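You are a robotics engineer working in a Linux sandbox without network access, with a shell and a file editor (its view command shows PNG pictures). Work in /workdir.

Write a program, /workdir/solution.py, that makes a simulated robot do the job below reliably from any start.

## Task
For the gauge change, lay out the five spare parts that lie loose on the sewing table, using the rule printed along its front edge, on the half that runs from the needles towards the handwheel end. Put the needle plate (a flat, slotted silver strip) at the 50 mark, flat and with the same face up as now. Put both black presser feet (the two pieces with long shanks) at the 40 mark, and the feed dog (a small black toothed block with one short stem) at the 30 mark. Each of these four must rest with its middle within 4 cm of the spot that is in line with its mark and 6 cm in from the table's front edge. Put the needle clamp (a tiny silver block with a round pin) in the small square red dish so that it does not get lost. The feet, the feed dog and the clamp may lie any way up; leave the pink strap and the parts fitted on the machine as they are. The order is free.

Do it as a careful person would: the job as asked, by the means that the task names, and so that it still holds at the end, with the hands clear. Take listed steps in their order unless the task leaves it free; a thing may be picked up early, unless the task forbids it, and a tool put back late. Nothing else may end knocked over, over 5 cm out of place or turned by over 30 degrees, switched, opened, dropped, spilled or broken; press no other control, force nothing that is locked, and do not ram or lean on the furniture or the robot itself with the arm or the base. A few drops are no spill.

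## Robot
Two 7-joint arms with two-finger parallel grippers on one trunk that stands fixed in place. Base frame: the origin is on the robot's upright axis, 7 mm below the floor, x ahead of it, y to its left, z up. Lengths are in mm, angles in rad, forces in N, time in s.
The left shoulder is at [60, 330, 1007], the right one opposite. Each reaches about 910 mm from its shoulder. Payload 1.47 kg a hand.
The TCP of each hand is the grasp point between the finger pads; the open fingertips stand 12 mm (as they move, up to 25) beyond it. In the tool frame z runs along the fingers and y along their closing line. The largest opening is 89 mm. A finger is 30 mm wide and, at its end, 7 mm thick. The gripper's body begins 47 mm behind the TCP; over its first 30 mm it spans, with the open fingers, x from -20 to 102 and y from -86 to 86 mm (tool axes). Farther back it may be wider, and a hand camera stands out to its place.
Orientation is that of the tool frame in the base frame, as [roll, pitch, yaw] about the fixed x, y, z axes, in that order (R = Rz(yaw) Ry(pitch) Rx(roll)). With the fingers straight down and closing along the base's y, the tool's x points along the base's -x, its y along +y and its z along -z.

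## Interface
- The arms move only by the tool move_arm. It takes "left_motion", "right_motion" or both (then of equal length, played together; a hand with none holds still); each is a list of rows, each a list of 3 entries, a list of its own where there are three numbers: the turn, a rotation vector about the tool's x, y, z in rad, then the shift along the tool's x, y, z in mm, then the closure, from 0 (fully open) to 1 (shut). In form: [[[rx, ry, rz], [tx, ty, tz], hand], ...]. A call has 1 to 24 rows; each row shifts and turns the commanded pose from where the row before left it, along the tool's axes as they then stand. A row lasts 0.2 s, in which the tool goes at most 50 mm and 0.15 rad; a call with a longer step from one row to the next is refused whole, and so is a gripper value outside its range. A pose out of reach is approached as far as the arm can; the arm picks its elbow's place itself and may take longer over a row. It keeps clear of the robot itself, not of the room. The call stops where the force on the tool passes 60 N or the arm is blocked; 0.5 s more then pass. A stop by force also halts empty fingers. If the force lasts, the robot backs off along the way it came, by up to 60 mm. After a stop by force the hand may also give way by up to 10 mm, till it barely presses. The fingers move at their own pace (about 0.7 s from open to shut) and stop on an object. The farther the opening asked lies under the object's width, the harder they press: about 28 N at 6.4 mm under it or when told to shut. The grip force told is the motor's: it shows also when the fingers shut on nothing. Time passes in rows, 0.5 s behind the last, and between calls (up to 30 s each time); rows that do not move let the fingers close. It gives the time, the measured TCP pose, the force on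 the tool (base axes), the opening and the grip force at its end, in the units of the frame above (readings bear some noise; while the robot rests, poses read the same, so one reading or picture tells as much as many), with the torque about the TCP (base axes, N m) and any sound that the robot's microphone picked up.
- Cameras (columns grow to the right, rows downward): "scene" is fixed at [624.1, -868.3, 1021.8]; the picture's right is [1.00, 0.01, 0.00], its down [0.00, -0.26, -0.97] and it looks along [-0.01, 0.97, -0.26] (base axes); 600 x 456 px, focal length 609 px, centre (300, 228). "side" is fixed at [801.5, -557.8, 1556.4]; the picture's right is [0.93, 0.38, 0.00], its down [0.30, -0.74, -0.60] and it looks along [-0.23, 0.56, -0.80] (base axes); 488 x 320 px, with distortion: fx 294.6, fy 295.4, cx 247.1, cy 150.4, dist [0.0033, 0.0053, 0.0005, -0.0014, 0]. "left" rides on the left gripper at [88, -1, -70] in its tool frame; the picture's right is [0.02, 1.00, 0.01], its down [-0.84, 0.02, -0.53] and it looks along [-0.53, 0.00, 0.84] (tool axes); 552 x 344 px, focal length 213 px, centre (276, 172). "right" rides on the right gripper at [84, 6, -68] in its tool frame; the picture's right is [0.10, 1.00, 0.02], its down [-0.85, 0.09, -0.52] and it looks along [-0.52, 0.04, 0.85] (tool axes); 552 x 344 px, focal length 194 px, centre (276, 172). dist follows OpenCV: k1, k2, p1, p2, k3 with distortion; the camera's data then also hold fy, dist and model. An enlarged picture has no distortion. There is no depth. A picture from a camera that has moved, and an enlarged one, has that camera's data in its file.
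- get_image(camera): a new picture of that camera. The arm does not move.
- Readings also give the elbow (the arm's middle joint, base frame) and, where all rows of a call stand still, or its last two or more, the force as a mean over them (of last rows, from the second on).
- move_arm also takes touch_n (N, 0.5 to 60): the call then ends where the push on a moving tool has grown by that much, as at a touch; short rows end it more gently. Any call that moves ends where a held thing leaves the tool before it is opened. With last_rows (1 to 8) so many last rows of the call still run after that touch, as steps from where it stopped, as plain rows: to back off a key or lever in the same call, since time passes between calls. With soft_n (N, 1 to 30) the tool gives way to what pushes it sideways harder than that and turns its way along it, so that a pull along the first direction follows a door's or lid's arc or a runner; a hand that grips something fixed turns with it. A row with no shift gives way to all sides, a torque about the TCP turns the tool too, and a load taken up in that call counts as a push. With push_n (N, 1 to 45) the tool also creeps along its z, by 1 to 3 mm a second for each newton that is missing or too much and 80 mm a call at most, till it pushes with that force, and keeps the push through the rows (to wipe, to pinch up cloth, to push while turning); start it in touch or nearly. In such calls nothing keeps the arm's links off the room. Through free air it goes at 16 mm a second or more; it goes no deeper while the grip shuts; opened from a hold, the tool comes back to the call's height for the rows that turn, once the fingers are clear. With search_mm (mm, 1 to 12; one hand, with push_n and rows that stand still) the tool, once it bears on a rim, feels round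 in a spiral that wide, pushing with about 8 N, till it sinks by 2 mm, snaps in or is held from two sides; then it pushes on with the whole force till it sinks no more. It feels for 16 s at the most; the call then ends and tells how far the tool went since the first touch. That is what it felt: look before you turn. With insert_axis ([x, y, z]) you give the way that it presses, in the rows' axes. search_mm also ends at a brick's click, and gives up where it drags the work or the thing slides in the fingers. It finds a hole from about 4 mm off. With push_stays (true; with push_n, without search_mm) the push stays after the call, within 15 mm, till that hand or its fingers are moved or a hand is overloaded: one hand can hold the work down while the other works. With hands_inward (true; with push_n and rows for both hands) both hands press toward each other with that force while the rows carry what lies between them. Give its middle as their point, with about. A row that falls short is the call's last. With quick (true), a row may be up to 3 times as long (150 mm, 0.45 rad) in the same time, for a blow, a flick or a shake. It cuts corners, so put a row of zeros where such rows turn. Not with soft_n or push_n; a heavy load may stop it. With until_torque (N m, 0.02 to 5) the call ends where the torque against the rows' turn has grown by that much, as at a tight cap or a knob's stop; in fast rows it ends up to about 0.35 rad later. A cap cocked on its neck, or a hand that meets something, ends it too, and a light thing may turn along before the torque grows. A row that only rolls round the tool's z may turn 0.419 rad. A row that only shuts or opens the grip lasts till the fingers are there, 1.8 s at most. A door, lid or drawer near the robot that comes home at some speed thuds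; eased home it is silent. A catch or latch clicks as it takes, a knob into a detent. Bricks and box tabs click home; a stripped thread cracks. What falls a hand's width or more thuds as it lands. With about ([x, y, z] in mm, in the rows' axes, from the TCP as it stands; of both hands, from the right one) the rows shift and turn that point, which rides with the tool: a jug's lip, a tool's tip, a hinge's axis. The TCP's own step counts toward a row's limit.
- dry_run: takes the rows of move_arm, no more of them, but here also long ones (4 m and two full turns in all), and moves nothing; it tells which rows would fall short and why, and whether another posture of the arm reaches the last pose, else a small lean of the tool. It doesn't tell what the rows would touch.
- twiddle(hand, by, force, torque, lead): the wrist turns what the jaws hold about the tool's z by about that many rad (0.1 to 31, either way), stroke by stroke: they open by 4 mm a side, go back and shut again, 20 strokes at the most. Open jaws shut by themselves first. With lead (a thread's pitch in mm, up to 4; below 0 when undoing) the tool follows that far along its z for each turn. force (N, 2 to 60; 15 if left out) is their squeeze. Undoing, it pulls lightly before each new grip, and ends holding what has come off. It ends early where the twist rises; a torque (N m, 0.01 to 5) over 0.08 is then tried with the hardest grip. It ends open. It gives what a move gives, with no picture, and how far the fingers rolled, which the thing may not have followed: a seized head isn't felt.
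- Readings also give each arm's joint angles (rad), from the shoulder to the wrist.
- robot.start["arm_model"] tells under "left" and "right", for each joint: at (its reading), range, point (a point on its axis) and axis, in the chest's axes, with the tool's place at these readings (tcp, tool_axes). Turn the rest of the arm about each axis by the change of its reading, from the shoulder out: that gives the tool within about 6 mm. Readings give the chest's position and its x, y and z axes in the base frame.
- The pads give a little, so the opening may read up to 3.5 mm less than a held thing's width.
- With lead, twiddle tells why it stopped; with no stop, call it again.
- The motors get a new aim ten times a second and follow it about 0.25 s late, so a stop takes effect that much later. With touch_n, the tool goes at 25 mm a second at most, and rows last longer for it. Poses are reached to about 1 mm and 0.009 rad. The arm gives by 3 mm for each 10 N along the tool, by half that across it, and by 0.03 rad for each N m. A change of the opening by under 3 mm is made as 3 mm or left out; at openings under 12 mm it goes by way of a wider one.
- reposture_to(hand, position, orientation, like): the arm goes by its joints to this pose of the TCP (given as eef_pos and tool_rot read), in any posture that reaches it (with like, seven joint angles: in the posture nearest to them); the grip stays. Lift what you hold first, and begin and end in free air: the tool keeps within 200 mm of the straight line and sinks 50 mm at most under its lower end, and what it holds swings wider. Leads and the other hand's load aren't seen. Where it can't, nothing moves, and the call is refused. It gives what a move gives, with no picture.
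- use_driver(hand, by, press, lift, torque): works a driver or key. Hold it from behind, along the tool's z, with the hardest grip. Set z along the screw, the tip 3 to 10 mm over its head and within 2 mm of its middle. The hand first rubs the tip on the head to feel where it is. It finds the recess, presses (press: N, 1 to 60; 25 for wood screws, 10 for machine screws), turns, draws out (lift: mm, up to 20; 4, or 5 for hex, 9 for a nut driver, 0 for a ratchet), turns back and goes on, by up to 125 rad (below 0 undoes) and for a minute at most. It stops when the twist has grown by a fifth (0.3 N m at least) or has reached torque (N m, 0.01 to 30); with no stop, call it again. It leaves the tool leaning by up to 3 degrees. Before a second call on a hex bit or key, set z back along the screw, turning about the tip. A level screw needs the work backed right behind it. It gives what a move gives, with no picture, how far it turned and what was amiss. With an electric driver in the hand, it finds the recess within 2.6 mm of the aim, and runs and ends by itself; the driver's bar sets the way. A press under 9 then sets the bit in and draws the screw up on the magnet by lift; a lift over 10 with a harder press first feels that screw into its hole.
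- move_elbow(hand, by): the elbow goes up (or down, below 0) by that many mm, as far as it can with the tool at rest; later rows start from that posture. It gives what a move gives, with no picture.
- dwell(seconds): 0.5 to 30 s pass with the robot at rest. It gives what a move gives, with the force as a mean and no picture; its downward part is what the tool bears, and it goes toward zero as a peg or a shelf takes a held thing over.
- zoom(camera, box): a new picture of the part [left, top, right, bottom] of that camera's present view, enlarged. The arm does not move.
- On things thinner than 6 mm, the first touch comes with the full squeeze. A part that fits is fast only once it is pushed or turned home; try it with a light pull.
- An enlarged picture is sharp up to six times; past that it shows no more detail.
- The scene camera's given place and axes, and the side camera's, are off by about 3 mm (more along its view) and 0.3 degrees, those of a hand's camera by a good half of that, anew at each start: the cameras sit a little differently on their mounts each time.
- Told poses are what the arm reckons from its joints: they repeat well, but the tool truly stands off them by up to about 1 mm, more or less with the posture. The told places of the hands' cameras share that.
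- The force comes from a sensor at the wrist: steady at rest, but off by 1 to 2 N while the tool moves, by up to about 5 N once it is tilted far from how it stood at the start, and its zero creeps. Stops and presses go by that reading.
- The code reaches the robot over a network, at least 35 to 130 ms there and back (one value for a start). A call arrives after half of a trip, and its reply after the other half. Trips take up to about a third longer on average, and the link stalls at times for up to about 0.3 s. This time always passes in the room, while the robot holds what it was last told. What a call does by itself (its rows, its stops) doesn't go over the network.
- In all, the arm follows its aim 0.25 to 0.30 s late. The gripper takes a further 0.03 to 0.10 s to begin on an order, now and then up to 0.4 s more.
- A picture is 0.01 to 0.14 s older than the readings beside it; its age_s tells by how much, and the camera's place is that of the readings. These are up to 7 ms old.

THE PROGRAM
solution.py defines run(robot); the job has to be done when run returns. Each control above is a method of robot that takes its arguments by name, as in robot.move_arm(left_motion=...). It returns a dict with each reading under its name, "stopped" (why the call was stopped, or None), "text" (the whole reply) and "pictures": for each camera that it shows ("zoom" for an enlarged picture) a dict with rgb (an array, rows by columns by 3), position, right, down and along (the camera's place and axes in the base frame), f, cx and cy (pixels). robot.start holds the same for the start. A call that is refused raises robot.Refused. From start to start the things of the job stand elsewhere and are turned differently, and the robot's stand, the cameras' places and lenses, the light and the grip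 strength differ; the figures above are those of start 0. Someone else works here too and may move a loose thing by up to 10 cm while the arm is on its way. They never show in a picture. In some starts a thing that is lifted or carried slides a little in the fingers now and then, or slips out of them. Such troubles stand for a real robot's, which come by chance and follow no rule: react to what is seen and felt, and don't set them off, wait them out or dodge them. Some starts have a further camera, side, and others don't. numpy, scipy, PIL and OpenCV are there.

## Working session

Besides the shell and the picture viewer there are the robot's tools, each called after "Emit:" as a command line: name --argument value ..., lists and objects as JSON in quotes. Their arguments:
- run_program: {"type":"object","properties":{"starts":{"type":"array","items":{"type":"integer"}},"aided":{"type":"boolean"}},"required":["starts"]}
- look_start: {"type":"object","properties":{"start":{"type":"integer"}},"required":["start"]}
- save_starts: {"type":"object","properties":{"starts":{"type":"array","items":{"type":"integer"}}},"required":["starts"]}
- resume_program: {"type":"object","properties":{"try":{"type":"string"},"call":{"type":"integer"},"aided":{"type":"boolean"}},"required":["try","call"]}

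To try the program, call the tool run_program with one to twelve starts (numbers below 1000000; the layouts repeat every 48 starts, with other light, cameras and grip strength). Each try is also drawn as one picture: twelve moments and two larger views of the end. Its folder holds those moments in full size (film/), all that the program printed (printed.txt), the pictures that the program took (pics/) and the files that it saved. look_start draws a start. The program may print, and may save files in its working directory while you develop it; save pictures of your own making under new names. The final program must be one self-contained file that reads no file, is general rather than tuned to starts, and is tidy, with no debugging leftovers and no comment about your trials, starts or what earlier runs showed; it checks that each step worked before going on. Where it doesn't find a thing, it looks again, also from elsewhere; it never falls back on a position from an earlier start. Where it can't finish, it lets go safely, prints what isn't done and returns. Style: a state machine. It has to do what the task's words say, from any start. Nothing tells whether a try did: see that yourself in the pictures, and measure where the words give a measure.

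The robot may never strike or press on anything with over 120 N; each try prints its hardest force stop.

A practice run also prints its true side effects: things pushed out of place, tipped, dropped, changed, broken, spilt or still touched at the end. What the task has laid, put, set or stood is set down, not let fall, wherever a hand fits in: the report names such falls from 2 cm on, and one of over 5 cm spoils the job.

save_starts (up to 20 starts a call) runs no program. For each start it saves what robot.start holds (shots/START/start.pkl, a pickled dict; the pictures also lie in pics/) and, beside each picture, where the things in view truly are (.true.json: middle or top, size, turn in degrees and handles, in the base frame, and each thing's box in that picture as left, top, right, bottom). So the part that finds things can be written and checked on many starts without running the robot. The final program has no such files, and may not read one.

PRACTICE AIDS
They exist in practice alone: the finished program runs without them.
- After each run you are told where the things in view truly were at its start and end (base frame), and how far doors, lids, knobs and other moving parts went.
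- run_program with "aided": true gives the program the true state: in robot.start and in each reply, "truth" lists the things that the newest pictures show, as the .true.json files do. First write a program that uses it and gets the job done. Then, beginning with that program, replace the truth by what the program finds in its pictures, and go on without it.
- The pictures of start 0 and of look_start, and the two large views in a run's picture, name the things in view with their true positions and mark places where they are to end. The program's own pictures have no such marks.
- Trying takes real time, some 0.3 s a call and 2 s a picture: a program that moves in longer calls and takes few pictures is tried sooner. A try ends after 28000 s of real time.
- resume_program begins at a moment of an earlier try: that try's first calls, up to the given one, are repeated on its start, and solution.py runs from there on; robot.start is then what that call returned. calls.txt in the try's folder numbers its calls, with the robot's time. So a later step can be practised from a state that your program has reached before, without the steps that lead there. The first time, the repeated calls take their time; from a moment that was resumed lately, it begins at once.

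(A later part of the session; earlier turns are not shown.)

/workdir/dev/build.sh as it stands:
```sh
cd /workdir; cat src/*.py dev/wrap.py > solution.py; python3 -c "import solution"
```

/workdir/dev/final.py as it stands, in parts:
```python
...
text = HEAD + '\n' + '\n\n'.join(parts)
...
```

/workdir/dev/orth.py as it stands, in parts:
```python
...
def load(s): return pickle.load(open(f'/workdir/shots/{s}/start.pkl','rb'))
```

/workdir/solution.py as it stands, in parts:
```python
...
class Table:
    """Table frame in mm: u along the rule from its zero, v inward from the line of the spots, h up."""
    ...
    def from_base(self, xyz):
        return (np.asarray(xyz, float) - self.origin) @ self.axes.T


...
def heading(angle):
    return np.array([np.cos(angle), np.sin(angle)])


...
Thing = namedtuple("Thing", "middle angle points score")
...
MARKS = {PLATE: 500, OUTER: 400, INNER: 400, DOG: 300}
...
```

Emit:
run_program --starts '[1057,2070,3099,4110,5151,6164]'

```text
start 1057: the program ran to its end; ended at 347 s after 171 calls; force stops 0; side effects: none; picture: runs/022_start1057/film.png
truly, at the start (base frame, mm): three eighths needle plate middle [676.0, -131.0, 771.0], turned -128.0 degrees; 50 cm mark of the table rule top [637.0, -418.0, 769.0], turned -93.0 degrees; three eighths outer presser foot middle [703.0, -61.0, 778.0], turned -92.0 degrees; 40 cm mark of the table rule top [643.0, -315.0, 769.0], turned -93.0 degrees; three eighths inner presser foot middle [682.0, -59.0, 785.0], turned -95.0 degrees; three eighths feed dog middle [677.0, 14.0, 774.0], turned -86.0 degrees; 30 cm mark of the table rule top [649.0, -213.0, 769.0], turned -93.0 degrees; three eighths needle clamp middle [710.0, 46.0, 773.0], turned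 -27.0 degrees; screw dish top [706.0, 488.0, 774.0], turned -82.0 degrees; right tension knob middle [760.0, 76.0, 892.0], turned to 0.0 degrees (shut -120.0, open 120.0); left tension knob middle [762.0, 113.0, 884.0], turned to 0.0 degrees (shut -120.0, open 120.0); stitch key middle [766.0, 27.0, 907.0], slid to -0.0 (shut 0.0, open 3.0); lamp key middle [765.0, 5.0, 907.0], slid to -0.0 (shut 0.0, open 3.0); three eighths presser foot sole middle [677.0, -59.0, 783.0], turned to 27.0 degrees (shut -4.0, open 27.0); quarter inch needle clamp middle [812.0, 86.0, 839.0], turned -93.0 degrees; denim strap middle [664.0, 117.0, 689.0], its own corners [[409.0, 224.0, 539.0], [382.0, 156.0, 539.0], [981.0, 45.0, 771.0], [988.0, 118.0, 771.0]], 81% lying open
truly, at the end (base frame, mm): three eighths needle plate middle [638.0, -417.0, 771.0], turned -128.0 degrees; 50 cm mark of the table rule top [637.0, -418.0, 769.0], turned -93.0 degrees; three eighths outer presser foot middle [647.0, -330.0, 778.0], turned -94.0 degrees; 40 cm mark of the table rule top [643.0, -315.0, 769.0], turned -93.0 degrees; three eighths inner presser foot middle [646.0, -290.0, 778.0], turned 162.0 degrees; three eighths feed dog middle [651.0, -212.0, 774.0], turned -104.0 degrees; 30 cm mark of the table rule top [649.0, -213.0, 769.0], turned -93.0 degrees; three eighths needle clamp middle [706.0, 486.0, 777.0], turned -26.0 degrees; screw dish top [706.0, 488.0, 774.0], turned -82.0 degrees; three eighths presser foot sole middle [622.0, -326.0, 784.0], turned to 23.6 degrees (shut -4.0, open 27.0); screw dish middle [706.0, 488.0, 777.0], turned -82.0 degrees; handwheel middle [797.0, -356.0, 933.0], turned to 0.0 degrees (shut 0.0, open 360.0); reverse lever middle [750.0, -308.0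, 840.0], turned to -0.0 degrees (shut 0.0, open 24.0); speed knob middle [783.0, -487.0, 794.0], turned to 0.0 degrees (shut -70.0, open 70.0); power switch middle [784.0, -554.0, 810.0], turned to -13.0 degrees (shut -13.0, open 13.0); bobbin winder lever middle [798.0, -279.0, 1002.0], turned to 0.0 degrees (shut 0.0, open 25.0)
truly, parts that move: right tension knob turns from -120 (shut) to 120 (open) degrees: 0 at the start, 0 to 0 on the way, 0 at the end; left tension knob turns from -120 (shut) to 120 (open) degrees: 0 at the start, 0 to 0 on the way, 0 at the end; stitch key slides from 0 (shut) to 3 (open) mm: -0 at the start, -0 to -0 on the way, -0 at the end; lamp key slides from 0 (shut) to 3 (open) mm: -0 at the start, -0 to -0 on the way, -0 at the end; three eighths presser foot sole turns from -4 (shut) to 27 (open) degrees: 27 at the start, 23.6 to 27 on the way, 23.6 at the end; bobbin winder lever turns from 0 (shut) to 25 (open) degrees: 0 at the start, 0 to 0 on the way, 0 at the end; reverse lever turns from 0 (shut) to 24 (open) degrees: -0 at the start, -0 to -0 on the way, -0 at the end; stitch length dial turns from -192 (shut) to 135 (open) degrees: 0 at the start, 0 to 0 on the way, 0 at the end
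The needle plate didn't arrive (slipped); taking it up again.
All five parts are laid out.

start 2070: the program ran to its end; ended at 361 s after 174 calls; force stops 0; side effects: none; picture: runs/022_start2070/film.png
truly, at the start (base frame, mm): three eighths needle plate middle [705.0, -44.0, 704.0], turned 22.0 degrees; 50 cm mark of the table rule top [669.0, -304.0, 702.0], turned -92.0 degrees; three eighths outer presser foot middle [719.0, 20.0, 710.0], turned -90.0 degrees; 40 cm mark of the table rule top [671.0, -211.0, 702.0], turned -92.0 degrees; three eighths inner presser foot middle [700.0, 21.0, 717.0], turned -93.0 degrees; three eighths feed dog middle [693.0, 88.0, 706.0], turned -85.0 degrees; 30 cm mark of the table rule top [674.0, -119.0, 702.0], turned -92.0 degrees; three eighths needle clamp middle [723.0, 117.0, 706.0], turned -26.0 degrees; screw dish top [817.0, 372.0, 706.0], turned 76.0 degrees; handwheel middle [811.0, -245.0, 851.0], turned to 0.0 degrees (shut 0.0, open 360.0); reverse lever middle [768.0, -202.0, 766.0], turned to -0.0 degrees (shut 0.0, open 24.0); bobbin winder lever middle [810.0, -175.0, 913.0], turned to 0.0 degrees (shut 0.0, open 25.0); winder spindle middle [814.0, -151.0, 911.0], turned to 0.0 degrees (shut 0.0, open 360.0); stitch length dial middle [755.0, -115.0, 750.0], turned to 0.0 degrees (shut -192.0, open 135.0); speed knob middle [802.0, -364.0, 725.0], turned to 0.0 degrees (shut -70.0, open 70.0); power switch middle [805.0, -424.0, 739.0], turned to -13.0 degrees (shut -13.0, open 13.0)
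truly, at the end (base frame, mm): three eighths needle plate middle [669.0, -303.0, 704.0], turned 44.0 degrees; 50 cm mark of the table rule top [669.0, -304.0, 702.0], turned -92.0 degrees; three eighths outer presser foot middle [675.0, -224.0, 710.0], turned -78.0 degrees; 40 cm mark of the table rule top [671.0, -211.0, 702.0], turned -92.0 degrees; three eighths inner presser foot middle [673.0, -189.0, 710.0], turned -178.0 degrees; three eighths feed dog middle [676.0, -118.0, 706.0], turned -91.0 degrees; 30 cm mark of the table rule top [674.0, -119.0, 702.0], turned -92.0 degrees; three eighths needle clamp middle [820.0, 378.0, 709.0], turned 13.0 degrees; screw dish top [817.0, 371.0, 706.0], turned 76.0 degrees; three eighths presser foot sole middle [651.0, -227.0, 715.0], turned to 26.8 degrees (shut -4.0, open 27.0); power switch middle [805.0, -424.0, 739.0], turned to -13.0 degrees (shut -13.0, open 13.0); speed knob middle [802.0, -364.0, 725.0], turned to 0.0 degrees (shut -70.0, open 70.0)
truly, parts that move: handwheel turns from 0 (shut) to 360 (open) degrees: 0 at the start, 0 to 0 on the way, 0 at the end; reverse lever turns from 0 (shut) to 24 (open) degrees: -0 at the start, -0 to -0 on the way, -0 at the end; bobbin winder lever turns from 0 (shut) to 25 (open) degrees: 0 at the start, 0 to 0 on the way, 0 at the end; winder spindle turns from 0 (shut) to 360 (open) degrees: 0 at the start, 0 to 0 on the way, 0 at the end; stitch length dial turns from -192 (shut) to 135 (open) degrees: 0 at the start, 0 to 0 on the way, 0 at the end; speed knob turns from -70 (shut) to 70 (open) degrees: 0 at the start, 0 to 0 on the way, 0 at the end; power switch turns from -13 (shut) to 13 (open) degrees: -13 at the start, -13 to -13 on the way, -13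 at the end; three eighths presser foot sole turns from -4 (shut) to 27 (open) degrees: 27 at the start, 26.7 to 27 on the way, 26.8 at the end
All five parts are laid out.

start 3099: the program ran to its end; ended at 404 s after 192 calls; force stops 0; side effects: none; picture: runs/022_start3099/film.png
truly, at the start (base frame, mm): three eighths needle plate middle [631.0, -127.0, 825.0], turned 83.0 degrees; 50 cm mark of the table rule top [586.0, -401.0, 823.0], turned -96.0 degrees; three eighths outer presser foot middle [672.0, -31.0, 832.0], turned -94.0 degrees; 40 cm mark of the table rule top [597.0, -294.0, 823.0], turned -96.0 degrees; three eighths inner presser foot middle [650.0, -28.0, 839.0], turned -98.0 degrees; three eighths feed dog middle [648.0, 50.0, 828.0], turned -89.0 degrees; 30 cm mark of the table rule top [608.0, -187.0, 823.0], turned -96.0 degrees; three eighths needle clamp middle [685.0, 81.0, 827.0], turned -30.0 degrees; screw dish top [707.0, 538.0, 827.0], turned 134.0 degrees; bobbin winder lever middle [761.0, -264.0, 1067.0], turned to 0.0 degrees (shut 0.0, open 25.0); reverse lever middle [709.0, -292.0, 897.0], turned to -0.0 degrees (shut 0.0, open 24.0); winder spindle middle [768.0, -237.0, 1065.0], turned to 0.0 degrees (shut 0.0, open 360.0); stitch length dial middle [702.0, -190.0, 878.0], turned to 0.0 degrees (shut -192.0, open 135.0); handwheel middle [756.0, -345.0, 995.0], turned to 0.0 degrees (shut 0.0, open 360.0); three eighths presser foot sole middle [645.0, -27.0, 838.0], turned to 27.0 degrees (shut -4.0, open 27.0); right tension knob middle [738.0, 110.0, 952.0], turned to 0.0 degrees (shut -120.0, open 120.0)
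truly, at the end (base frame, mm): three eighths needle plate middle [588.0, -402.0, 825.0], turned 63.0 degrees; 50 cm mark of the table rule top [586.0, -401.0, 823.0], turned -96.0 degrees; three eighths outer presser foot middle [602.0, -307.0, 832.0], turned -85.0 degrees; 40 cm mark of the table rule top [597.0, -294.0, 823.0], turned -96.0 degrees; three eighths inner presser foot middle [607.0, -270.0, 831.0], turned 166.0 degrees; three eighths feed dog middle [610.0, -186.0, 828.0], turned -114.0 degrees; 30 cm mark of the table rule top [608.0, -187.0, 823.0], turned -96.0 degrees; three eighths needle clamp middle [707.0, 539.0, 831.0], turned -32.0 degrees; screw dish top [707.0, 538.0, 827.0], turned 134.0 degrees; three eighths presser foot sole middle [575.0, -308.0, 838.0], turned to 26.0 degrees (shut -4.0, open 27.0); screw dish middle [707.0, 538.0, 830.0], turned 134.0 degrees; handwheel middle [756.0, -345.0, 995.0], turned to 0.0 degrees (shut 0.0, open 360.0); reverse lever middle [709.0, -292.0, 897.0], turned to -0.0 degrees (shut 0.0, open 24.0); speed knob middle [735.0, -482.0, 849.0], turned to 0.0 degrees (shut -70.0, open 70.0); bobbin winder lever middle [761.0, -264.0, 1067.0], turned to 0.0 degrees (shut 0.0, open 25.0)
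truly, parts that move: bobbin winder lever turns from 0 (shut) to 25 (open) degrees: 0 at the start, 0 to 0 on the way, 0 at the end; reverse lever turns from 0 (shut) to 24 (open) degrees: -0 at the start, -0 to -0 on the way, -0 at the end; winder spindle turns from 0 (shut) to 360 (open) degrees: 0 at the start, 0 to 0 on the way, 0 at the end; stitch length dial turns from -192 (shut) to 135 (open) degrees: 0 at the start, 0 to 0 on the way, 0 at the end; handwheel turns from 0 (shut) to 360 (open) degrees: 0 at the start, 0 to 0 on the way, 0 at the end; three eighths presser foot sole turns from -4 (shut) to 27 (open) degrees: 27 at the start, 25.9 to 27 on the way, 26 at the end; right tension knob turns from -120 (shut) to 120 (open) degrees: 0 at the start, 0 to 0 on the way, 0 at the end; speed knob turns from -70 (shut) to 70 (open) degrees: 0 at the start, 0 to 0 on the way, 0 at the end
All five parts are laid out.

start 4110: the program ran to its end; ended at 564 s after 270 calls; force stops 0; side effects: none; picture: runs/022_start4110/film.png
truly, at the start (base frame, mm): three eighths needle plate middle [661.0, -56.0, 782.0], turned -22.0 degrees; 50 cm mark of the table rule top [705.0, -326.0, 780.0], turned -85.0 degrees; three eighths outer presser foot middle [719.0, 37.0, 788.0], turned -84.0 degrees; 40 cm mark of the table rule top [696.0, -224.0, 780.0], turned -85.0 degrees; three eighths inner presser foot middle [698.0, 36.0, 796.0], turned -87.0 degrees; three eighths feed dog middle [682.0, 109.0, 785.0], turned -78.0 degrees; 30 cm mark of the table rule top [687.0, -121.0, 780.0], turned -85.0 degrees; three eighths needle clamp middle [710.0, 145.0, 784.0], turned -19.0 degrees; screw dish top [728.0, 584.0, 784.0],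 turned -27.0 degrees; left tension knob middle [752.0, 219.0, 895.0], turned to 0.0 degrees (shut -120.0, open 120.0); right tension knob middle [755.0, 182.0, 904.0], turned to 0.0 degrees (shut -120.0, open 120.0); thread take-up link middle [777.0, 170.0, 973.0], turned to 0.0 degrees (shut 0.0, open 52.0); stitch key middle [769.0, 134.0, 918.0], slid to -0.0 (shut 0.0, open 3.0); lamp key middle [771.0, 112.0, 918.0], slid to -0.0 (shut 0.0, open 3.0); three eighths presser foot sole middle [693.0, 36.0, 794.0], turned to 27.0 degrees (shut -4.0, open 27.0); bobbin winder lever middle [844.0, -166.0, 1013.0], turned to 0.0 degrees (shut 0.0, open 25.0)
truly, at the end (base frame, mm): three eighths needle plate middle [706.0, -327.0, 782.0], turned -22.0 degrees; 50 cm mark of the table rule top [705.0, -326.0, 780.0], turned -85.0 degrees; three eighths outer presser foot middle [685.0, -241.0, 789.0], turned 51.0 degrees; 40 cm mark of the table rule top [696.0, -224.0, 780.0], turned -85.0 degrees; three eighths inner presser foot middle [695.0, -199.0, 788.0], turned 168.0 degrees; three eighths feed dog middle [690.0, -118.0, 785.0], turned -124.0 degrees; 30 cm mark of the table rule top [687.0, -121.0, 780.0], turned -85.0 degrees; three eighths needle clamp middle [728.0, 584.0, 788.0], turned -19.0 degrees; screw dish top [727.0, 584.0, 784.0], turned -27.0 degrees; screw dish middle [727.0, 584.0, 788.0], turned -27.0 degrees; three eighths presser foot sole middle [701.0, -256.0, 797.0], turned to -4.0 degrees (shut -4.0, open 27.0); left tension knob middle [752.0, 219.0, 895.0], turned to 0.0 degrees (shut -120.0, open 120.0)
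truly, parts that move: left tension knob turns from -120 (shut) to 120 (open) degrees: 0 at the start, 0 to 0 on the way, 0 at the end; right tension knob turns from -120 (shut) to 120 (open) degrees: 0 at the start, 0 to 0 on the way, 0 at the end; thread take-up link turns from 0 (shut) to 52 (open) degrees: 0 at the start, 0 to 0 on the way, 0 at the end; stitch key slides from 0 (shut) to 3 (open) mm: -0 at the start, -0 to -0 on the way, -0 at the end; lamp key slides from 0 (shut) to 3 (open) mm: -0 at the start, -0 to -0 on the way, -0 at the end; three eighths presser foot sole turns from -4 (shut) to 27 (open) degrees: 27 at the start, -4 to 27 on the way, -4 at the end; bobbin winder lever turns from 0 (shut) to 25 (open) degrees: 0 at the start, 0 to 0 on the way, 0 at the end; winder spindle turns from 0 (shut) to 360 (open) degrees: 0 at the start, 0 to 0 on the way, 0 at the end
The needle plate didn't arrive (slipped); taking it up again.
The outer presser foot didn't arrive (stopped); taking it up again.
All five parts are laid out.

start 5151: the program ran to its end; ended at 343 s after 165 calls; force stops 0; side effects: none; picture: runs/022_start5151/film.png
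truly, at the start (base frame, mm): three eighths needle plate middle [734.0, 2.0, 739.0], turned 171.0 degrees; 50 cm mark of the table rule top [731.0, -258.0, 737.0], turned -84.0 degrees; three eighths outer presser foot middle [740.0, 82.0, 745.0], turned -83.0 degrees; 40 cm mark of the table rule top [722.0, -162.0, 737.0], turned -84.0 degrees; three eighths inner presser foot middle [720.0, 81.0, 752.0], turned -86.0 degrees; three eighths feed dog middle [704.0, 148.0, 742.0], turned -77.0 degrees; 30 cm mark of the table rule top [712.0, -66.0, 737.0], turned -84.0 degrees; three eighths needle clamp middle [730.0, 183.0, 741.0], turned -18.0 degrees; screw dish top [715.0, 446.0, 741.0], turned -4.0 degrees; left tension knob middle [769.0, 253.0, 845.0], turned to 0.0 degrees (shut -120.0, open 120.0); right tension knob middle [772.0, 218.0, 853.0], turned to 0.0 degrees (shut -120.0, open 120.0); thread take-up link middle [792.0, 207.0, 918.0], turned to 0.0 degrees (shut 0.0, open 52.0); stitch key middle [785.0, 173.0, 867.0], slid to -0.0 (shut 0.0, open 3.0); lamp key middle [787.0, 153.0, 867.0], slid to -0.0 (shut 0.0, open 3.0); three eighths presser foot sole middle [715.0, 81.0, 751.0], turned to 27.0 degrees (shut -4.0, open 27.0); denim strap middle [685.0, 240.0, 651.0], its own corners [[462.0, 290.0, 464.0], [449.0, 222.0, 464.0], [980.0, 221.0, 739.0], [976.0, 290.0, 739.0]], 75% lying open
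truly, at the end (base frame, mm): three eighths needle plate middle [733.0, -258.0, 739.0], turned 166.0 degrees; 50 cm mark of the table rule top [731.0, -258.0, 737.0], turned -84.0 degrees; three eighths outer presser foot middle [728.0, -174.0, 745.0], turned -75.0 degrees; 40 cm mark of the table rule top [722.0, -162.0, 737.0], turned -84.0 degrees; three eighths inner presser foot middle [720.0, -140.0, 745.0], turned -175.0 degrees; three eighths feed dog middle [714.0, -64.0, 742.0], turned -104.0 degrees; 30 cm mark of the table rule top [712.0, -66.0, 737.0], turned -84.0 degrees; three eighths needle clamp middle [715.0, 446.0, 745.0], turned -18.0 degrees; screw dish top [715.0, 446.0, 741.0], turned -4.0 degrees; screw dish middle [715.0, 446.0, 745.0], turned -4.0 degrees; left tension knob middle [769.0, 253.0, 845.0], turned to 0.0 degrees (shut -120.0, open 120.0); right tension knob middle [772.0, 218.0, 853.0], turned to 0.0 degrees (shut -120.0, open 120.0)
truly, parts that move: left tension knob turns from -120 (shut) to 120 (open) degrees: 0 at the start, 0 to 0 on the way, 0 at the end; right tension knob turns from -120 (shut) to 120 (open) degrees: 0 at the start, 0 to 0 on the way, 0 at the end; thread take-up link turns from 0 (shut) to 52 (open) degrees: 0 at the start, 0 to 0 on the way, 0 at the end; stitch key slides from 0 (shut) to 3 (open) mm: -0 at the start, -0 to -0 on the way, -0 at the end; lamp key slides from 0 (shut) to 3 (open) mm: -0 at the start, -0 to -0 on the way, -0 at the end; three eighths presser foot sole turns from -4 (shut) to 27 (open) degrees: 27 at the start, 26.6 to 27 on the way, 26.6 at the end; reverse lever turns from 0 (shut) to 24 (open) degrees: -0 at the start, -0 to -0 on the way, -0 at the end; stitch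 length dial turns from -192 (shut) to 135 (open) degrees: 0 at the start, 0 to 0 on the way, 0 at the end
All five parts are laid out.

start 6164: the program ran to its end; ended at 369 s after 173 calls; force stops 0; side effects: none; picture: runs/022_start6164/film.png
truly, at the start (base frame, mm): three eighths needle plate middle [612.0, -47.0, 729.0], turned 171.0 degrees; 50 cm mark of the table rule top [614.0, -342.0, 728.0], turned -94.0 degrees; three eighths outer presser foot middle [680.0, -10.0, 736.0], turned -93.0 degrees; 40 cm mark of the table rule top [621.0, -247.0, 728.0], turned -94.0 degrees; three eighths inner presser foot middle [661.0, -8.0, 743.0], turned -96.0 degrees; three eighths feed dog middle [657.0, 61.0, 732.0], turned -87.0 degrees; 30 cm mark of the table rule top [628.0, -151.0, 728.0], turned -94.0 degrees; three eighths needle clamp middle [688.0, 90.0, 731.0], turned -28.0 degrees; screw dish top [846.0, 387.0, 732.0], turned 45.0 degrees; bobbin winder lever middle [766.0, -215.0, 945.0], turned to 0.0 degrees (shut 0.0, open 25.0); reverse lever middle [721.0, -241.0, 794.0], turned to -0.0 degrees (shut 0.0, open 24.0); winder spindle middle [771.0, -190.0, 943.0], turned to 0.0 degrees (shut 0.0, open 360.0); handwheel middle [764.0, -287.0, 881.0], turned to 0.0 degrees (shut 0.0, open 360.0); stitch length dial middle [711.0, -150.0, 777.0], turned to 0.0 degrees (shut -192.0, open 135.0); thread take-up link middle [753.0, 104.0, 908.0], turned to 0.0 degrees (shut 0.0, open 52.0); right tension knob middle [735.0, 118.0, 843.0], turned to 0.0 degrees (shut -120.0, open 120.0)
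truly, at the end (base frame, mm): three eighths needle plate middle [615.0, -342.0, 729.0], turned 179.0 degrees; 50 cm mark of the table rule top [614.0, -342.0, 728.0], turned -94.0 degrees; three eighths outer presser foot middle [626.0, -260.0, 736.0], turned -85.0 degrees; 40 cm mark of the table rule top [621.0, -247.0, 728.0], turned -94.0 degrees; three eighths inner presser foot middle [623.0, -224.0, 736.0], turned 166.0 degrees; three eighths feed dog middle [629.0, -150.0, 732.0], turned -92.0 degrees; 30 cm mark of the table rule top [628.0, -151.0, 728.0], turned -94.0 degrees; three eighths needle clamp middle [846.0, 386.0, 735.0], turned -28.0 degrees; screw dish top [846.0, 387.0, 732.0], turned 45.0 degrees; three eighths presser foot sole middle [601.0, -260.0, 741.0], turned to 26.1 degrees (shut -4.0, open 27.0); power switch middle [750.0, -471.0, 766.0], turned to -13.0 degrees (shut -13.0, open 13.0); speed knob middle [749.0, -409.0, 751.0], turned to 0.0 degrees (shut -70.0, open 70.0); handwheel middle [764.0, -287.0, 881.0], turned to 0.0 degrees (shut 0.0, open 360.0); reverse lever middle [721.0, -241.0, 794.0], turned to -0.0 degrees (shut 0.0, open 24.0); bobbin winder lever middle [766.0, -215.0, 945.0], turned to 0.0 degrees (shut 0.0, open 25.0)
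truly, parts that move: bobbin winder lever turns from 0 (shut) to 25 (open) degrees: 0 at the start, 0 to 0 on the way, 0 at the end; reverse lever turns from 0 (shut) to 24 (open) degrees: -0 at the start, -0 to -0 on the way, -0 at the end; winder spindle turns from 0 (shut) to 360 (open) degrees: 0 at the start, 0 to 0 on the way, 0 at the end; handwheel turns from 0 (shut) to 360 (open) degrees: 0 at the start, 0 to 0 on the way, 0 at the end; stitch length dial turns from -192 (shut) to 135 (open) degrees: 0 at the start, 0 to 0 on the way, 0 at the end; thread take-up link turns from 0 (shut) to 52 (open) degrees: 0 at the start, 0 to 0 on the way, 0 at the end; right tension knob turns from -120 (shut) to 120 (open) degrees: 0 at the start, 0 to 0 on the way, 0 at the end; three eighths presser foot sole turns from -4 (shut) to 27 (open) degrees: 27 at the start, 26.1 to 27 on the way, 26.1 at the end
All five parts are laid out.
```

```bash
cd /workdir && sed -n 50,150p runs/022_start4110/calls.txt | cut -c1-200; cat runs/022_start4110/printed.txt
```

```text
50 96.1 s move_arm
51 96.2 s zoom
52 97.8 s move_arm
53 97.8 s zoom
54 102.3 s move_arm
55 102.4 s zoom
56 106.0 s move_arm
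57 106.0 s zoom
58 107.6 s move_arm
59 107.7 s zoom
60 111.0 s move_arm
61 111.1 s zoom
62 112.7 s move_arm
63 112.7 s zoom
64 118.4 s move_arm
65 118.4 s zoom
66 122.0 s move_arm
67 123.2 s move_arm
68 124.9 s move_arm
69 129.5 s move_arm
70 131.7 s move_arm
71 132.8 s move_arm
72 134.6 s move_arm
73 138.6 s move_arm
74 138.6 s zoom
75 140.2 s move_arm
76 140.2 s zoom
77 144.7 s move_arm
78 144.8 s zoom
79 146.4 s move_arm
80 146.4 s zoom
81 155.3 s move_arm
82 156.3 s move_arm
83 156.3 s zoom
84 159.7 s move_arm
85 160.9 s move_arm
86 162.1 s move_arm
87 163.0 s move_arm
88 164.4 s move_arm
89 165.4 s move_arm
90 166.3 s move_arm
91 169.7 s move_arm
92 174.9 s move_arm
93 176.8 s move_arm
94 178.0 s move_arm
95 179.1 s move_arm
96 180.9 s move_arm
97 186.4 s move_arm
98 187.2 s move_arm
99 187.2 s zoom
100 189.0 s move_arm
101 189.1 s zoom
102 193.5 s move_arm
103 193.5 s zoom
104 195.1 s move_arm
105 195.2 s zoom
106 199.6 s move_arm
107 199.7 s zoom
108 201.3 s move_arm
109 201.3 s zoom
110 209.6 s move_arm
111 210.8 s move_arm
112 210.8 s zoom
113 214.0 s move_arm
114 215.2 s move_arm
115 216.4 s move_arm
116 217.5 s move_arm
117 219.3 s move_arm
118 223.7 s move_arm
119 225.4 s move_arm
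120 226.8 s move_arm
121 227.9 s move_arm
122 229.7 s move_arm
123 233.9 s move_arm
124 233.9 s zoom
125 235.5 s move_arm
126 235.6 s zoom
127 239.0 s move_arm
128 239.1 s zoom
129 240.6 s move_arm
130 240.7 s zoom
131 257.2 s move_arm
132 257.3 s zoom
133 260.8 s move_arm
134 261.9 s move_arm
135 263.1 s move_arm
136 264.9 s move_arm
137 266.6 s move_arm
138 269.7 s move_arm
139 270.9 s move_arm
140 272.7 s move_arm
141 275.6 s move_arm
142 275.7 s zoom
143 277.3 s move_arm
144 277.3 s zoom
145 280.3 s move_arm
146 280.4 s zoom
147 282.0 s move_arm
148 282.1 s zoom
149 288.2 s move_arm
150 288.3 s zoom
The needle plate didn't arrive (slipped); taking it up again.
The outer presser foot didn't arrive (stopped); taking it up again.
All five parts are laid out.
```

View /workdir/runs/022_start4110/film.png

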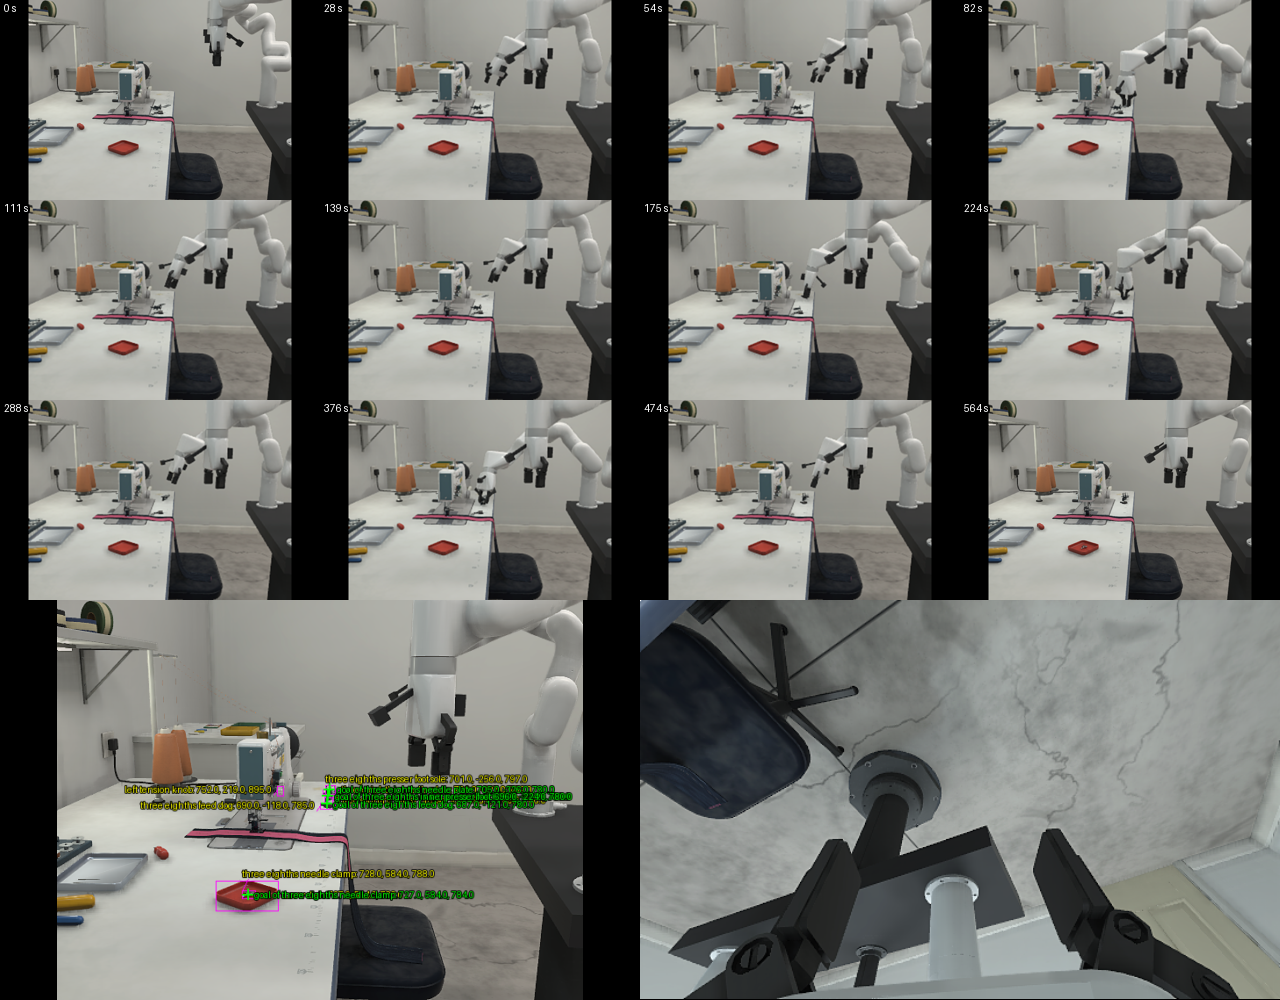

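```bash
cd /workdir && cp solution.py dev/final_v1.py && sh dev/build.sh
```

```text
(no output)
```

Emit:
run_program --starts '[4110]' --aided true

```text
start 4110: the program ran to its end; ended at 340 s after 167 calls; force stops 0; side effects: none; picture: runs/023_start4110/film.png
truly, at the start (base frame, mm): three eighths needle plate middle [661.0, -56.0, 782.0], turned -22.0 degrees; 50 cm mark of the table rule top [705.0, -326.0, 780.0], turned -85.0 degrees; three eighths outer presser foot middle [719.0, 37.0, 788.0], turned -84.0 degrees; 40 cm mark of the table rule top [696.0, -224.0, 780.0], turned -85.0 degrees; three eighths inner presser foot middle [698.0, 36.0, 796.0], turned -87.0 degrees; three eighths feed dog middle [682.0, 109.0, 785.0], turned -78.0 degrees; 30 cm mark of the table rule top [687.0, -121.0, 780.0], turned -85.0 degrees; three eighths needle clamp middle [710.0, 145.0, 784.0], turned -19.0 degrees; screw dish top [728.0, 584.0, 784.0], turned -27.0 degrees; left tension knob middle [752.0, 219.0, 895.0], turned to 0.0 degrees (shut -120.0, open 120.0); right tension knob middle [755.0, 182.0, 904.0], turned to 0.0 degrees (shut -120.0, open 120.0); thread take-up link middle [777.0, 170.0, 973.0], turned to 0.0 degrees (shut 0.0, open 52.0); stitch key middle [769.0, 134.0, 918.0], slid to -0.0 (shut 0.0, open 3.0); lamp key middle [771.0, 112.0, 918.0], slid to -0.0 (shut 0.0, open 3.0); three eighths presser foot sole middle [693.0, 36.0, 794.0], turned to 27.0 degrees (shut -4.0, open 27.0); bobbin winder lever middle [844.0, -166.0, 1013.0], turned to 0.0 degrees (shut 0.0, open 25.0)
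truly, at the end (base frame, mm): three eighths needle plate middle [707.0, -326.0, 782.0], turned -22.0 degrees; 50 cm mark of the table rule top [705.0, -326.0, 780.0], turned -85.0 degrees; three eighths outer presser foot middle [703.0, -237.0, 788.0], turned -84.0 degrees; 40 cm mark of the table rule top [696.0, -224.0, 780.0], turned -85.0 degrees; three eighths inner presser foot middle [696.0, -197.0, 788.0], turned 176.0 degrees; three eighths feed dog middle [689.0, -114.0, 785.0], turned -124.0 degrees; 30 cm mark of the table rule top [687.0, -121.0, 780.0], turned -85.0 degrees; three eighths needle clamp middle [730.0, 584.0, 788.0], turned -44.0 degrees; screw dish top [728.0, 584.0, 784.0], turned -27.0 degrees; screw dish middle [728.0, 584.0, 788.0], turned -27.0 degrees; three eighths presser foot sole middle [678.0, -238.0, 794.0], turned to 26.7 degrees (shut -4.0, open 27.0); left tension knob middle [752.0, 219.0, 895.0], turned to 0.0 degrees (shut -120.0, open 120.0)
truly, parts that move: left tension knob turns from -120 (shut) to 120 (open) degrees: 0 at the start, 0 to 0 on the way, 0 at the end; right tension knob turns from -120 (shut) to 120 (open) degrees: 0 at the start, 0 to 0 on the way, 0 at the end; thread take-up link turns from 0 (shut) to 52 (open) degrees: 0 at the start, 0 to 0 on the way, 0 at the end; stitch key slides from 0 (shut) to 3 (open) mm: -0 at the start, -0 to -0 on the way, -0 at the end; lamp key slides from 0 (shut) to 3 (open) mm: -0 at the start, -0 to -0 on the way, -0 at the end; three eighths presser foot sole turns from -4 (shut) to 27 (open) degrees: 27 at the start, 26.6 to 27 on the way, 26.7 at the end; bobbin winder lever turns from 0 (shut) to 25 (open) degrees: 0 at the start, 0 to 0 on the way,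 0 at the end; winder spindle turns from 0 (shut) to 360 (open) degrees: 0 at the start, 0 to 0 on the way, 0 at the end
All five parts are laid out.
```

```bash
cd /workdir && ls runs/022_start4110/pics | grep png | tr '\n' ' ' | cut -c1-3000; sed -n 150,215p runs/022_start4110/calls.txt | tr '\n' ';'
```

```text
000_left.png 000_right.png 000_scene.png 000_side.png 011_zoom.png 015_zoom.png 017_zoom.png 023_zoom.png 025_zoom.png 029_zoom.png 032_zoom.png 034_zoom.png 036_zoom.png 039_zoom.png 041_zoom.png 044_zoom.png 046_zoom.png 049_zoom.png 060_zoom.png 063_zoom.png 065_zoom.png 067_zoom.png 070_zoom.png 072_zoom.png 074_zoom.png 077_zoom.png 079_zoom.png 082_zoom.png 093_zoom.png 096_zoom.png 098_zoom.png 101_zoom.png 105_zoom.png 124_zoom.png 126_zoom.png 128_zoom.png 130_zoom.png 133_zoom.png 135_zoom.png 139_zoom.png 152_zoom.png 155_zoom.png 157_zoom.png 159_zoom.png 162_zoom.png 173_zoom.png 175_zoom.png 177_zoom.png 179_zoom.png 182_zoom.png 184_zoom.png 186_zoom.png 188_zoom.png 192_zoom.png 194_zoom.png 197_zoom.png 200_zoom.png 203_zoom.png 220_zoom.png 222_zoom.png 224_zoom.png 226_zoom.png 229_zoom.png 244_zoom.png 246_zoom.png 249_zoom.png 251_zoom.png 254_zoom.png 268_zoom.png 270_zoom.png 273_zoom.png 275_zoom.png 277_zoom.png 279_zoom.png 282_zoom.png 284_zoom.png 287_zoom.png 295_zoom.png 300_zoom.png 302_zoom.png 304_zoom.png 306_zoom.png 309_zoom.png 311_zoom.png 
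150 288.3 s zoom;151 289.9 s move_arm;152 290.2 s zoom;153 297.5 s move_arm;154 297.5 s zoom;155 299.2 s move_arm;156 299.2 s zoom;157 308.0 s move_arm;158 310.7 s move_arm;159 310.7 s zoom;160 312.4 s move_arm;161 312.4 s zoom;162 320.3 s move_arm;163 323.1 s move_arm;164 323.1 s zoom;165 324.7 s move_arm;166 324.8 s zoom;167 357.5 s move_arm;168 357.6 s zoom;169 361.3 s move_arm;170 362.6 s move_arm;171 363.8 s move_arm;172 364.9 s move_arm;173 366.1 s move_arm;174 367.1 s move_arm;175 368.1 s move_arm;176 369.2 s move_arm;177 370.4 s move_arm;178 373.6 s move_arm;179 376.4 s move_arm;180 377.1 s move_arm;181 378.3 s move_arm;182 380.1 s move_arm;183 383.4 s move_arm;184 383.5 s zoom;185 385.1 s move_arm;186 385.1 s zoom;187 389.2 s move_arm;188 389.2 s zoom;189 390.8 s move_arm;190 390.9 s zoom;191 398.1 s move_arm;192 398.1 s zoom;193 401.7 s move_arm;194 402.9 s move_arm;195 404.1 s move_arm;196 405.0 s move_arm;197 406.2 s move_arm;198 407.1 s move_arm;199 408.9 s move_arm;200 412.7 s move_arm;201 415.3 s move_arm;202 416.5 s move_arm;203 418.2 s move_arm;204 423.6 s move_arm;205 424.4 s move_arm;206 424.4 s zoom;207 426.0 s move_arm;208 426.1 s zoom;209 431.3 s move_arm;210 434.5 s move_arm;211 434.5 s zoom;212 436.1 s move_arm;213 436.2 s zoom;214 444.4 s move_arm;215 445.2 s move_arm;
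```

```bash
cd /workdir && python3 - <<'EOF'
from PIL import Image, ImageDraw
ns=[98,105,124,128,133,139,152,157,162,173,177,182,186,192,197,203,220,224,229,244,249,311]
W,H=330,206
im=Image.new('RGB',(W*5,H*5))
for i,n in enumerate(ns):
    p=Image.open(f'runs/022_start4110/pics/{n:03d}_zoom.png').convert('RGB').resize((W,H)); ImageDraw.Draw(p).text((3,3),str(n),fill=(255,0,0)); im.paste(p,(i%5*W,i//5*H))
im.save('/tmp/m4110.png')
EOF
```

```text
(no output)
```

View /tmp/m4110.png

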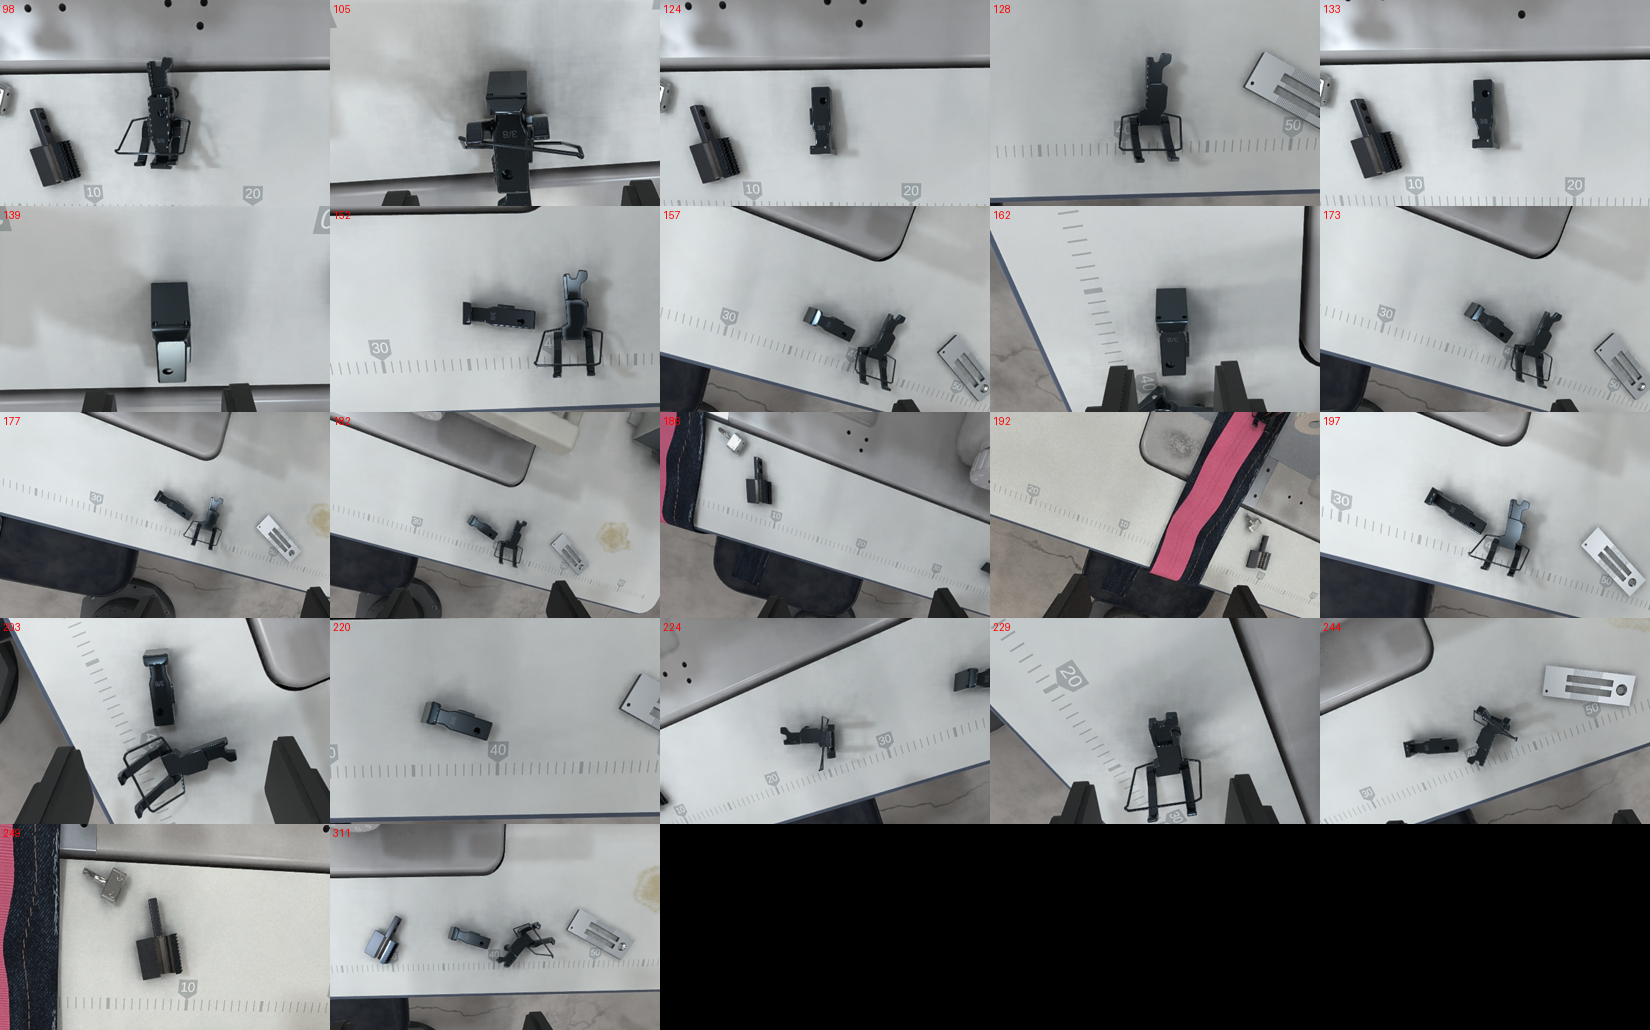

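```bash
cd /workdir && cat > dev/t_final_err.py <<'EOF'
import sys, glob, pickle, numpy as np
sys.path.insert(0,'/workdir')
import solution as S
rows={n:[] for n in S.MARKS}
for d in sorted(glob.glob('/workdir/runs/01[4-9]*')+glob.glob('/workdir/runs/02*')):
    try: rec=pickle.load(open(d+'/rec.pkl','rb'))
    except Exception: continue
    r=rec[-1]; T=S.Table(*r['table'])
    for n in S.MARKS:
        t=r['truth'].get('three eighths '+n); g=r['truth'].get('%d cm mark of the table rule'%(S.MARKS[n]//10))
        if n not in r['things'] or not t or not g: continue
        th=S.Thing(*r['things'][n]); spot=np.array([S.MARKS[n]*T.scale,0])
        true=(T.from_base(t['centre'])-T.from_base(g['top']))[:2]; est=th.middle-spot
        L=np.ptp(th.points@S.heading(th.angle)) if n in (S.OUTER,S.INNER) else 0
        ends=est+np.outer((-1,1),S.heading(th.angle))*max(L/2-17,0)
        rows[n].append((np.linalg.norm(true),np.linalg.norm(est),np.linalg.norm(ends,axis=1).max(),np.linalg.norm(true-est),L))
for n,v in rows.items():
    v=np.array(v); print(n,len(v))
    for k,x in (('true',v[:,0]),('est',v[:,1]),('ends',v[:,2]),('err',v[:,3]),('true-ends',v[:,0]-v[:,2]),('true-est',v[:,0]-v[:,1]),('L',v[:,4])):
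        print('   %-10s'%k,np.round(np.percentile(x,[0,10,50,90,100]),1))
EOF
python3 dev/t_final_err.py; cat runs/022_start4110/pics/173_zoom.json | head -c 700; grep "^rule" -A1 runs/023_start4110/log.txt; grep "^plan" runs/023_start4110/log.txt
```

```text
needle plate 41
   true       [0.  0.  1.4 2.2 9.2]
   est        [0.1 0.3 0.7 1.5 9.5]
   ends       [0.1 0.3 0.7 1.5 9.5]
   err        [0.2 0.5 0.9 1.3 2. ]
   true-ends  [-1.  -0.3  0.7  1.1  1.3]
   true-est   [-1.  -0.3  0.7  1.1  1.3]
   L          [0. 0. 0. 0. 0.]
outer presser foot 41
   true       [ 7.8 13.6 14.8 20.9 34.7]
   est        [13.5 15.3 17.6 21.  23.9]
   ends       [19.3 21.3 24.1 29.5 34.2]
   err        [ 9.7 11.6 12.7 15.  15.6]
   true-ends  [-18.  -13.8  -9.2  -4.7   2.4]
   true-est   [-8.  -4.1 -2.2  0.8 13.2]
   L          [49.5 50.9 54.6 59.1 61.8]
inner presser foot 42
   true       [ 20.   21.   23.1  26.4 143.3]
   est        [ 18.9  21.4  23.8  27.4 400.5]
   ends       [ 21.1  23.   25.6  31.3 400.5]
   err        [  0.3   0.8   1.6   2.2 257.6]
   true-ends  [-2.572e+02 -5.500e+00 -3.000e+00 -1.600e+00  1.000e-01]
   true-est   [-2.572e+02 -1.500e+00 -7.000e-01  2.000e-01  2.100e+00]
   L          [33.3 36.6 38.9 43.2 46.3]
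feed dog 38
   true       [ 0.   1.   3.  25.5 58.4]
   est        [ 0.5  0.6  1.8 25.5 57.5]
   ends       [ 0.5  0.6  1.8 25.5 57.5]
   err        [0.4 1.  1.8 3.5 4.7]
   true-ends  [-3.3 -0.7  0.8  1.7  3.4]
   true-est   [-3.3 -0.7  0.8  1.7  3.4]
   L          [0. 0. 0. 0. 0.]
{"position": [692.0, -154.6, 976.8], "right": [0.3888, -0.9145, 0.1117], "down": [-0.9025, -0.3536, 0.2458], "along": [-0.1852, -0.1964, -0.9628], "f": 417.2, "cx": 239.3, "cy": 269.6, "age_s": 0.04}rule [(100, 0), (300, 1), (400, 1), (500, 1), (500, 1), (600, 1), (100, 0), (300, 0), (100, 0), (200, 0), (300, 0), (400, 0), (300, 1), (400, 1), (500, 1), (400, 1), (500, 1), (600, 1)] [[ 1.4 -0.2 -0.3]
 [ 0.9 -0.8  1.8]] 0.30 [662.5 187.  776.8] 4.86 1.0309
plan right cost 0.00 0.00 turn 90.00 yaw 248.02 248.02 lean [-0. -0.] [0. 0.] w 21.65 33.65 to [515.5   0. ] lift 8.00
plan right cost 0.84 0.84 turn 90.00 yaw 362.58 352.58 lean [12.   0.5] [11.9 -1.5] w 42.68 54.68 to [430.4  -6. ] lift 28.13
plan right cost 0.56 0.56 turn 90.00 yaw 376.82 266.82 lean [7.7 2.3] [-0.4 -8. ] w 17.53 29.53 to [386.4   0. ] lift 8.00
plan left cost 1.40 1.40 turn 90.00 yaw 14.34 -25.66 lean [19.4  5. ] [18.  -8.7] w 9.70 17.70 to [303.3   0. ] lift 8.00
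plan left cost 4.16 4.16 turn 65.00 yaw 45.02 45.02 lean [14.1 14.1] [14.1 14.1] w 18.87 22.87 to [-391.4   98.6] lift 19.00
```

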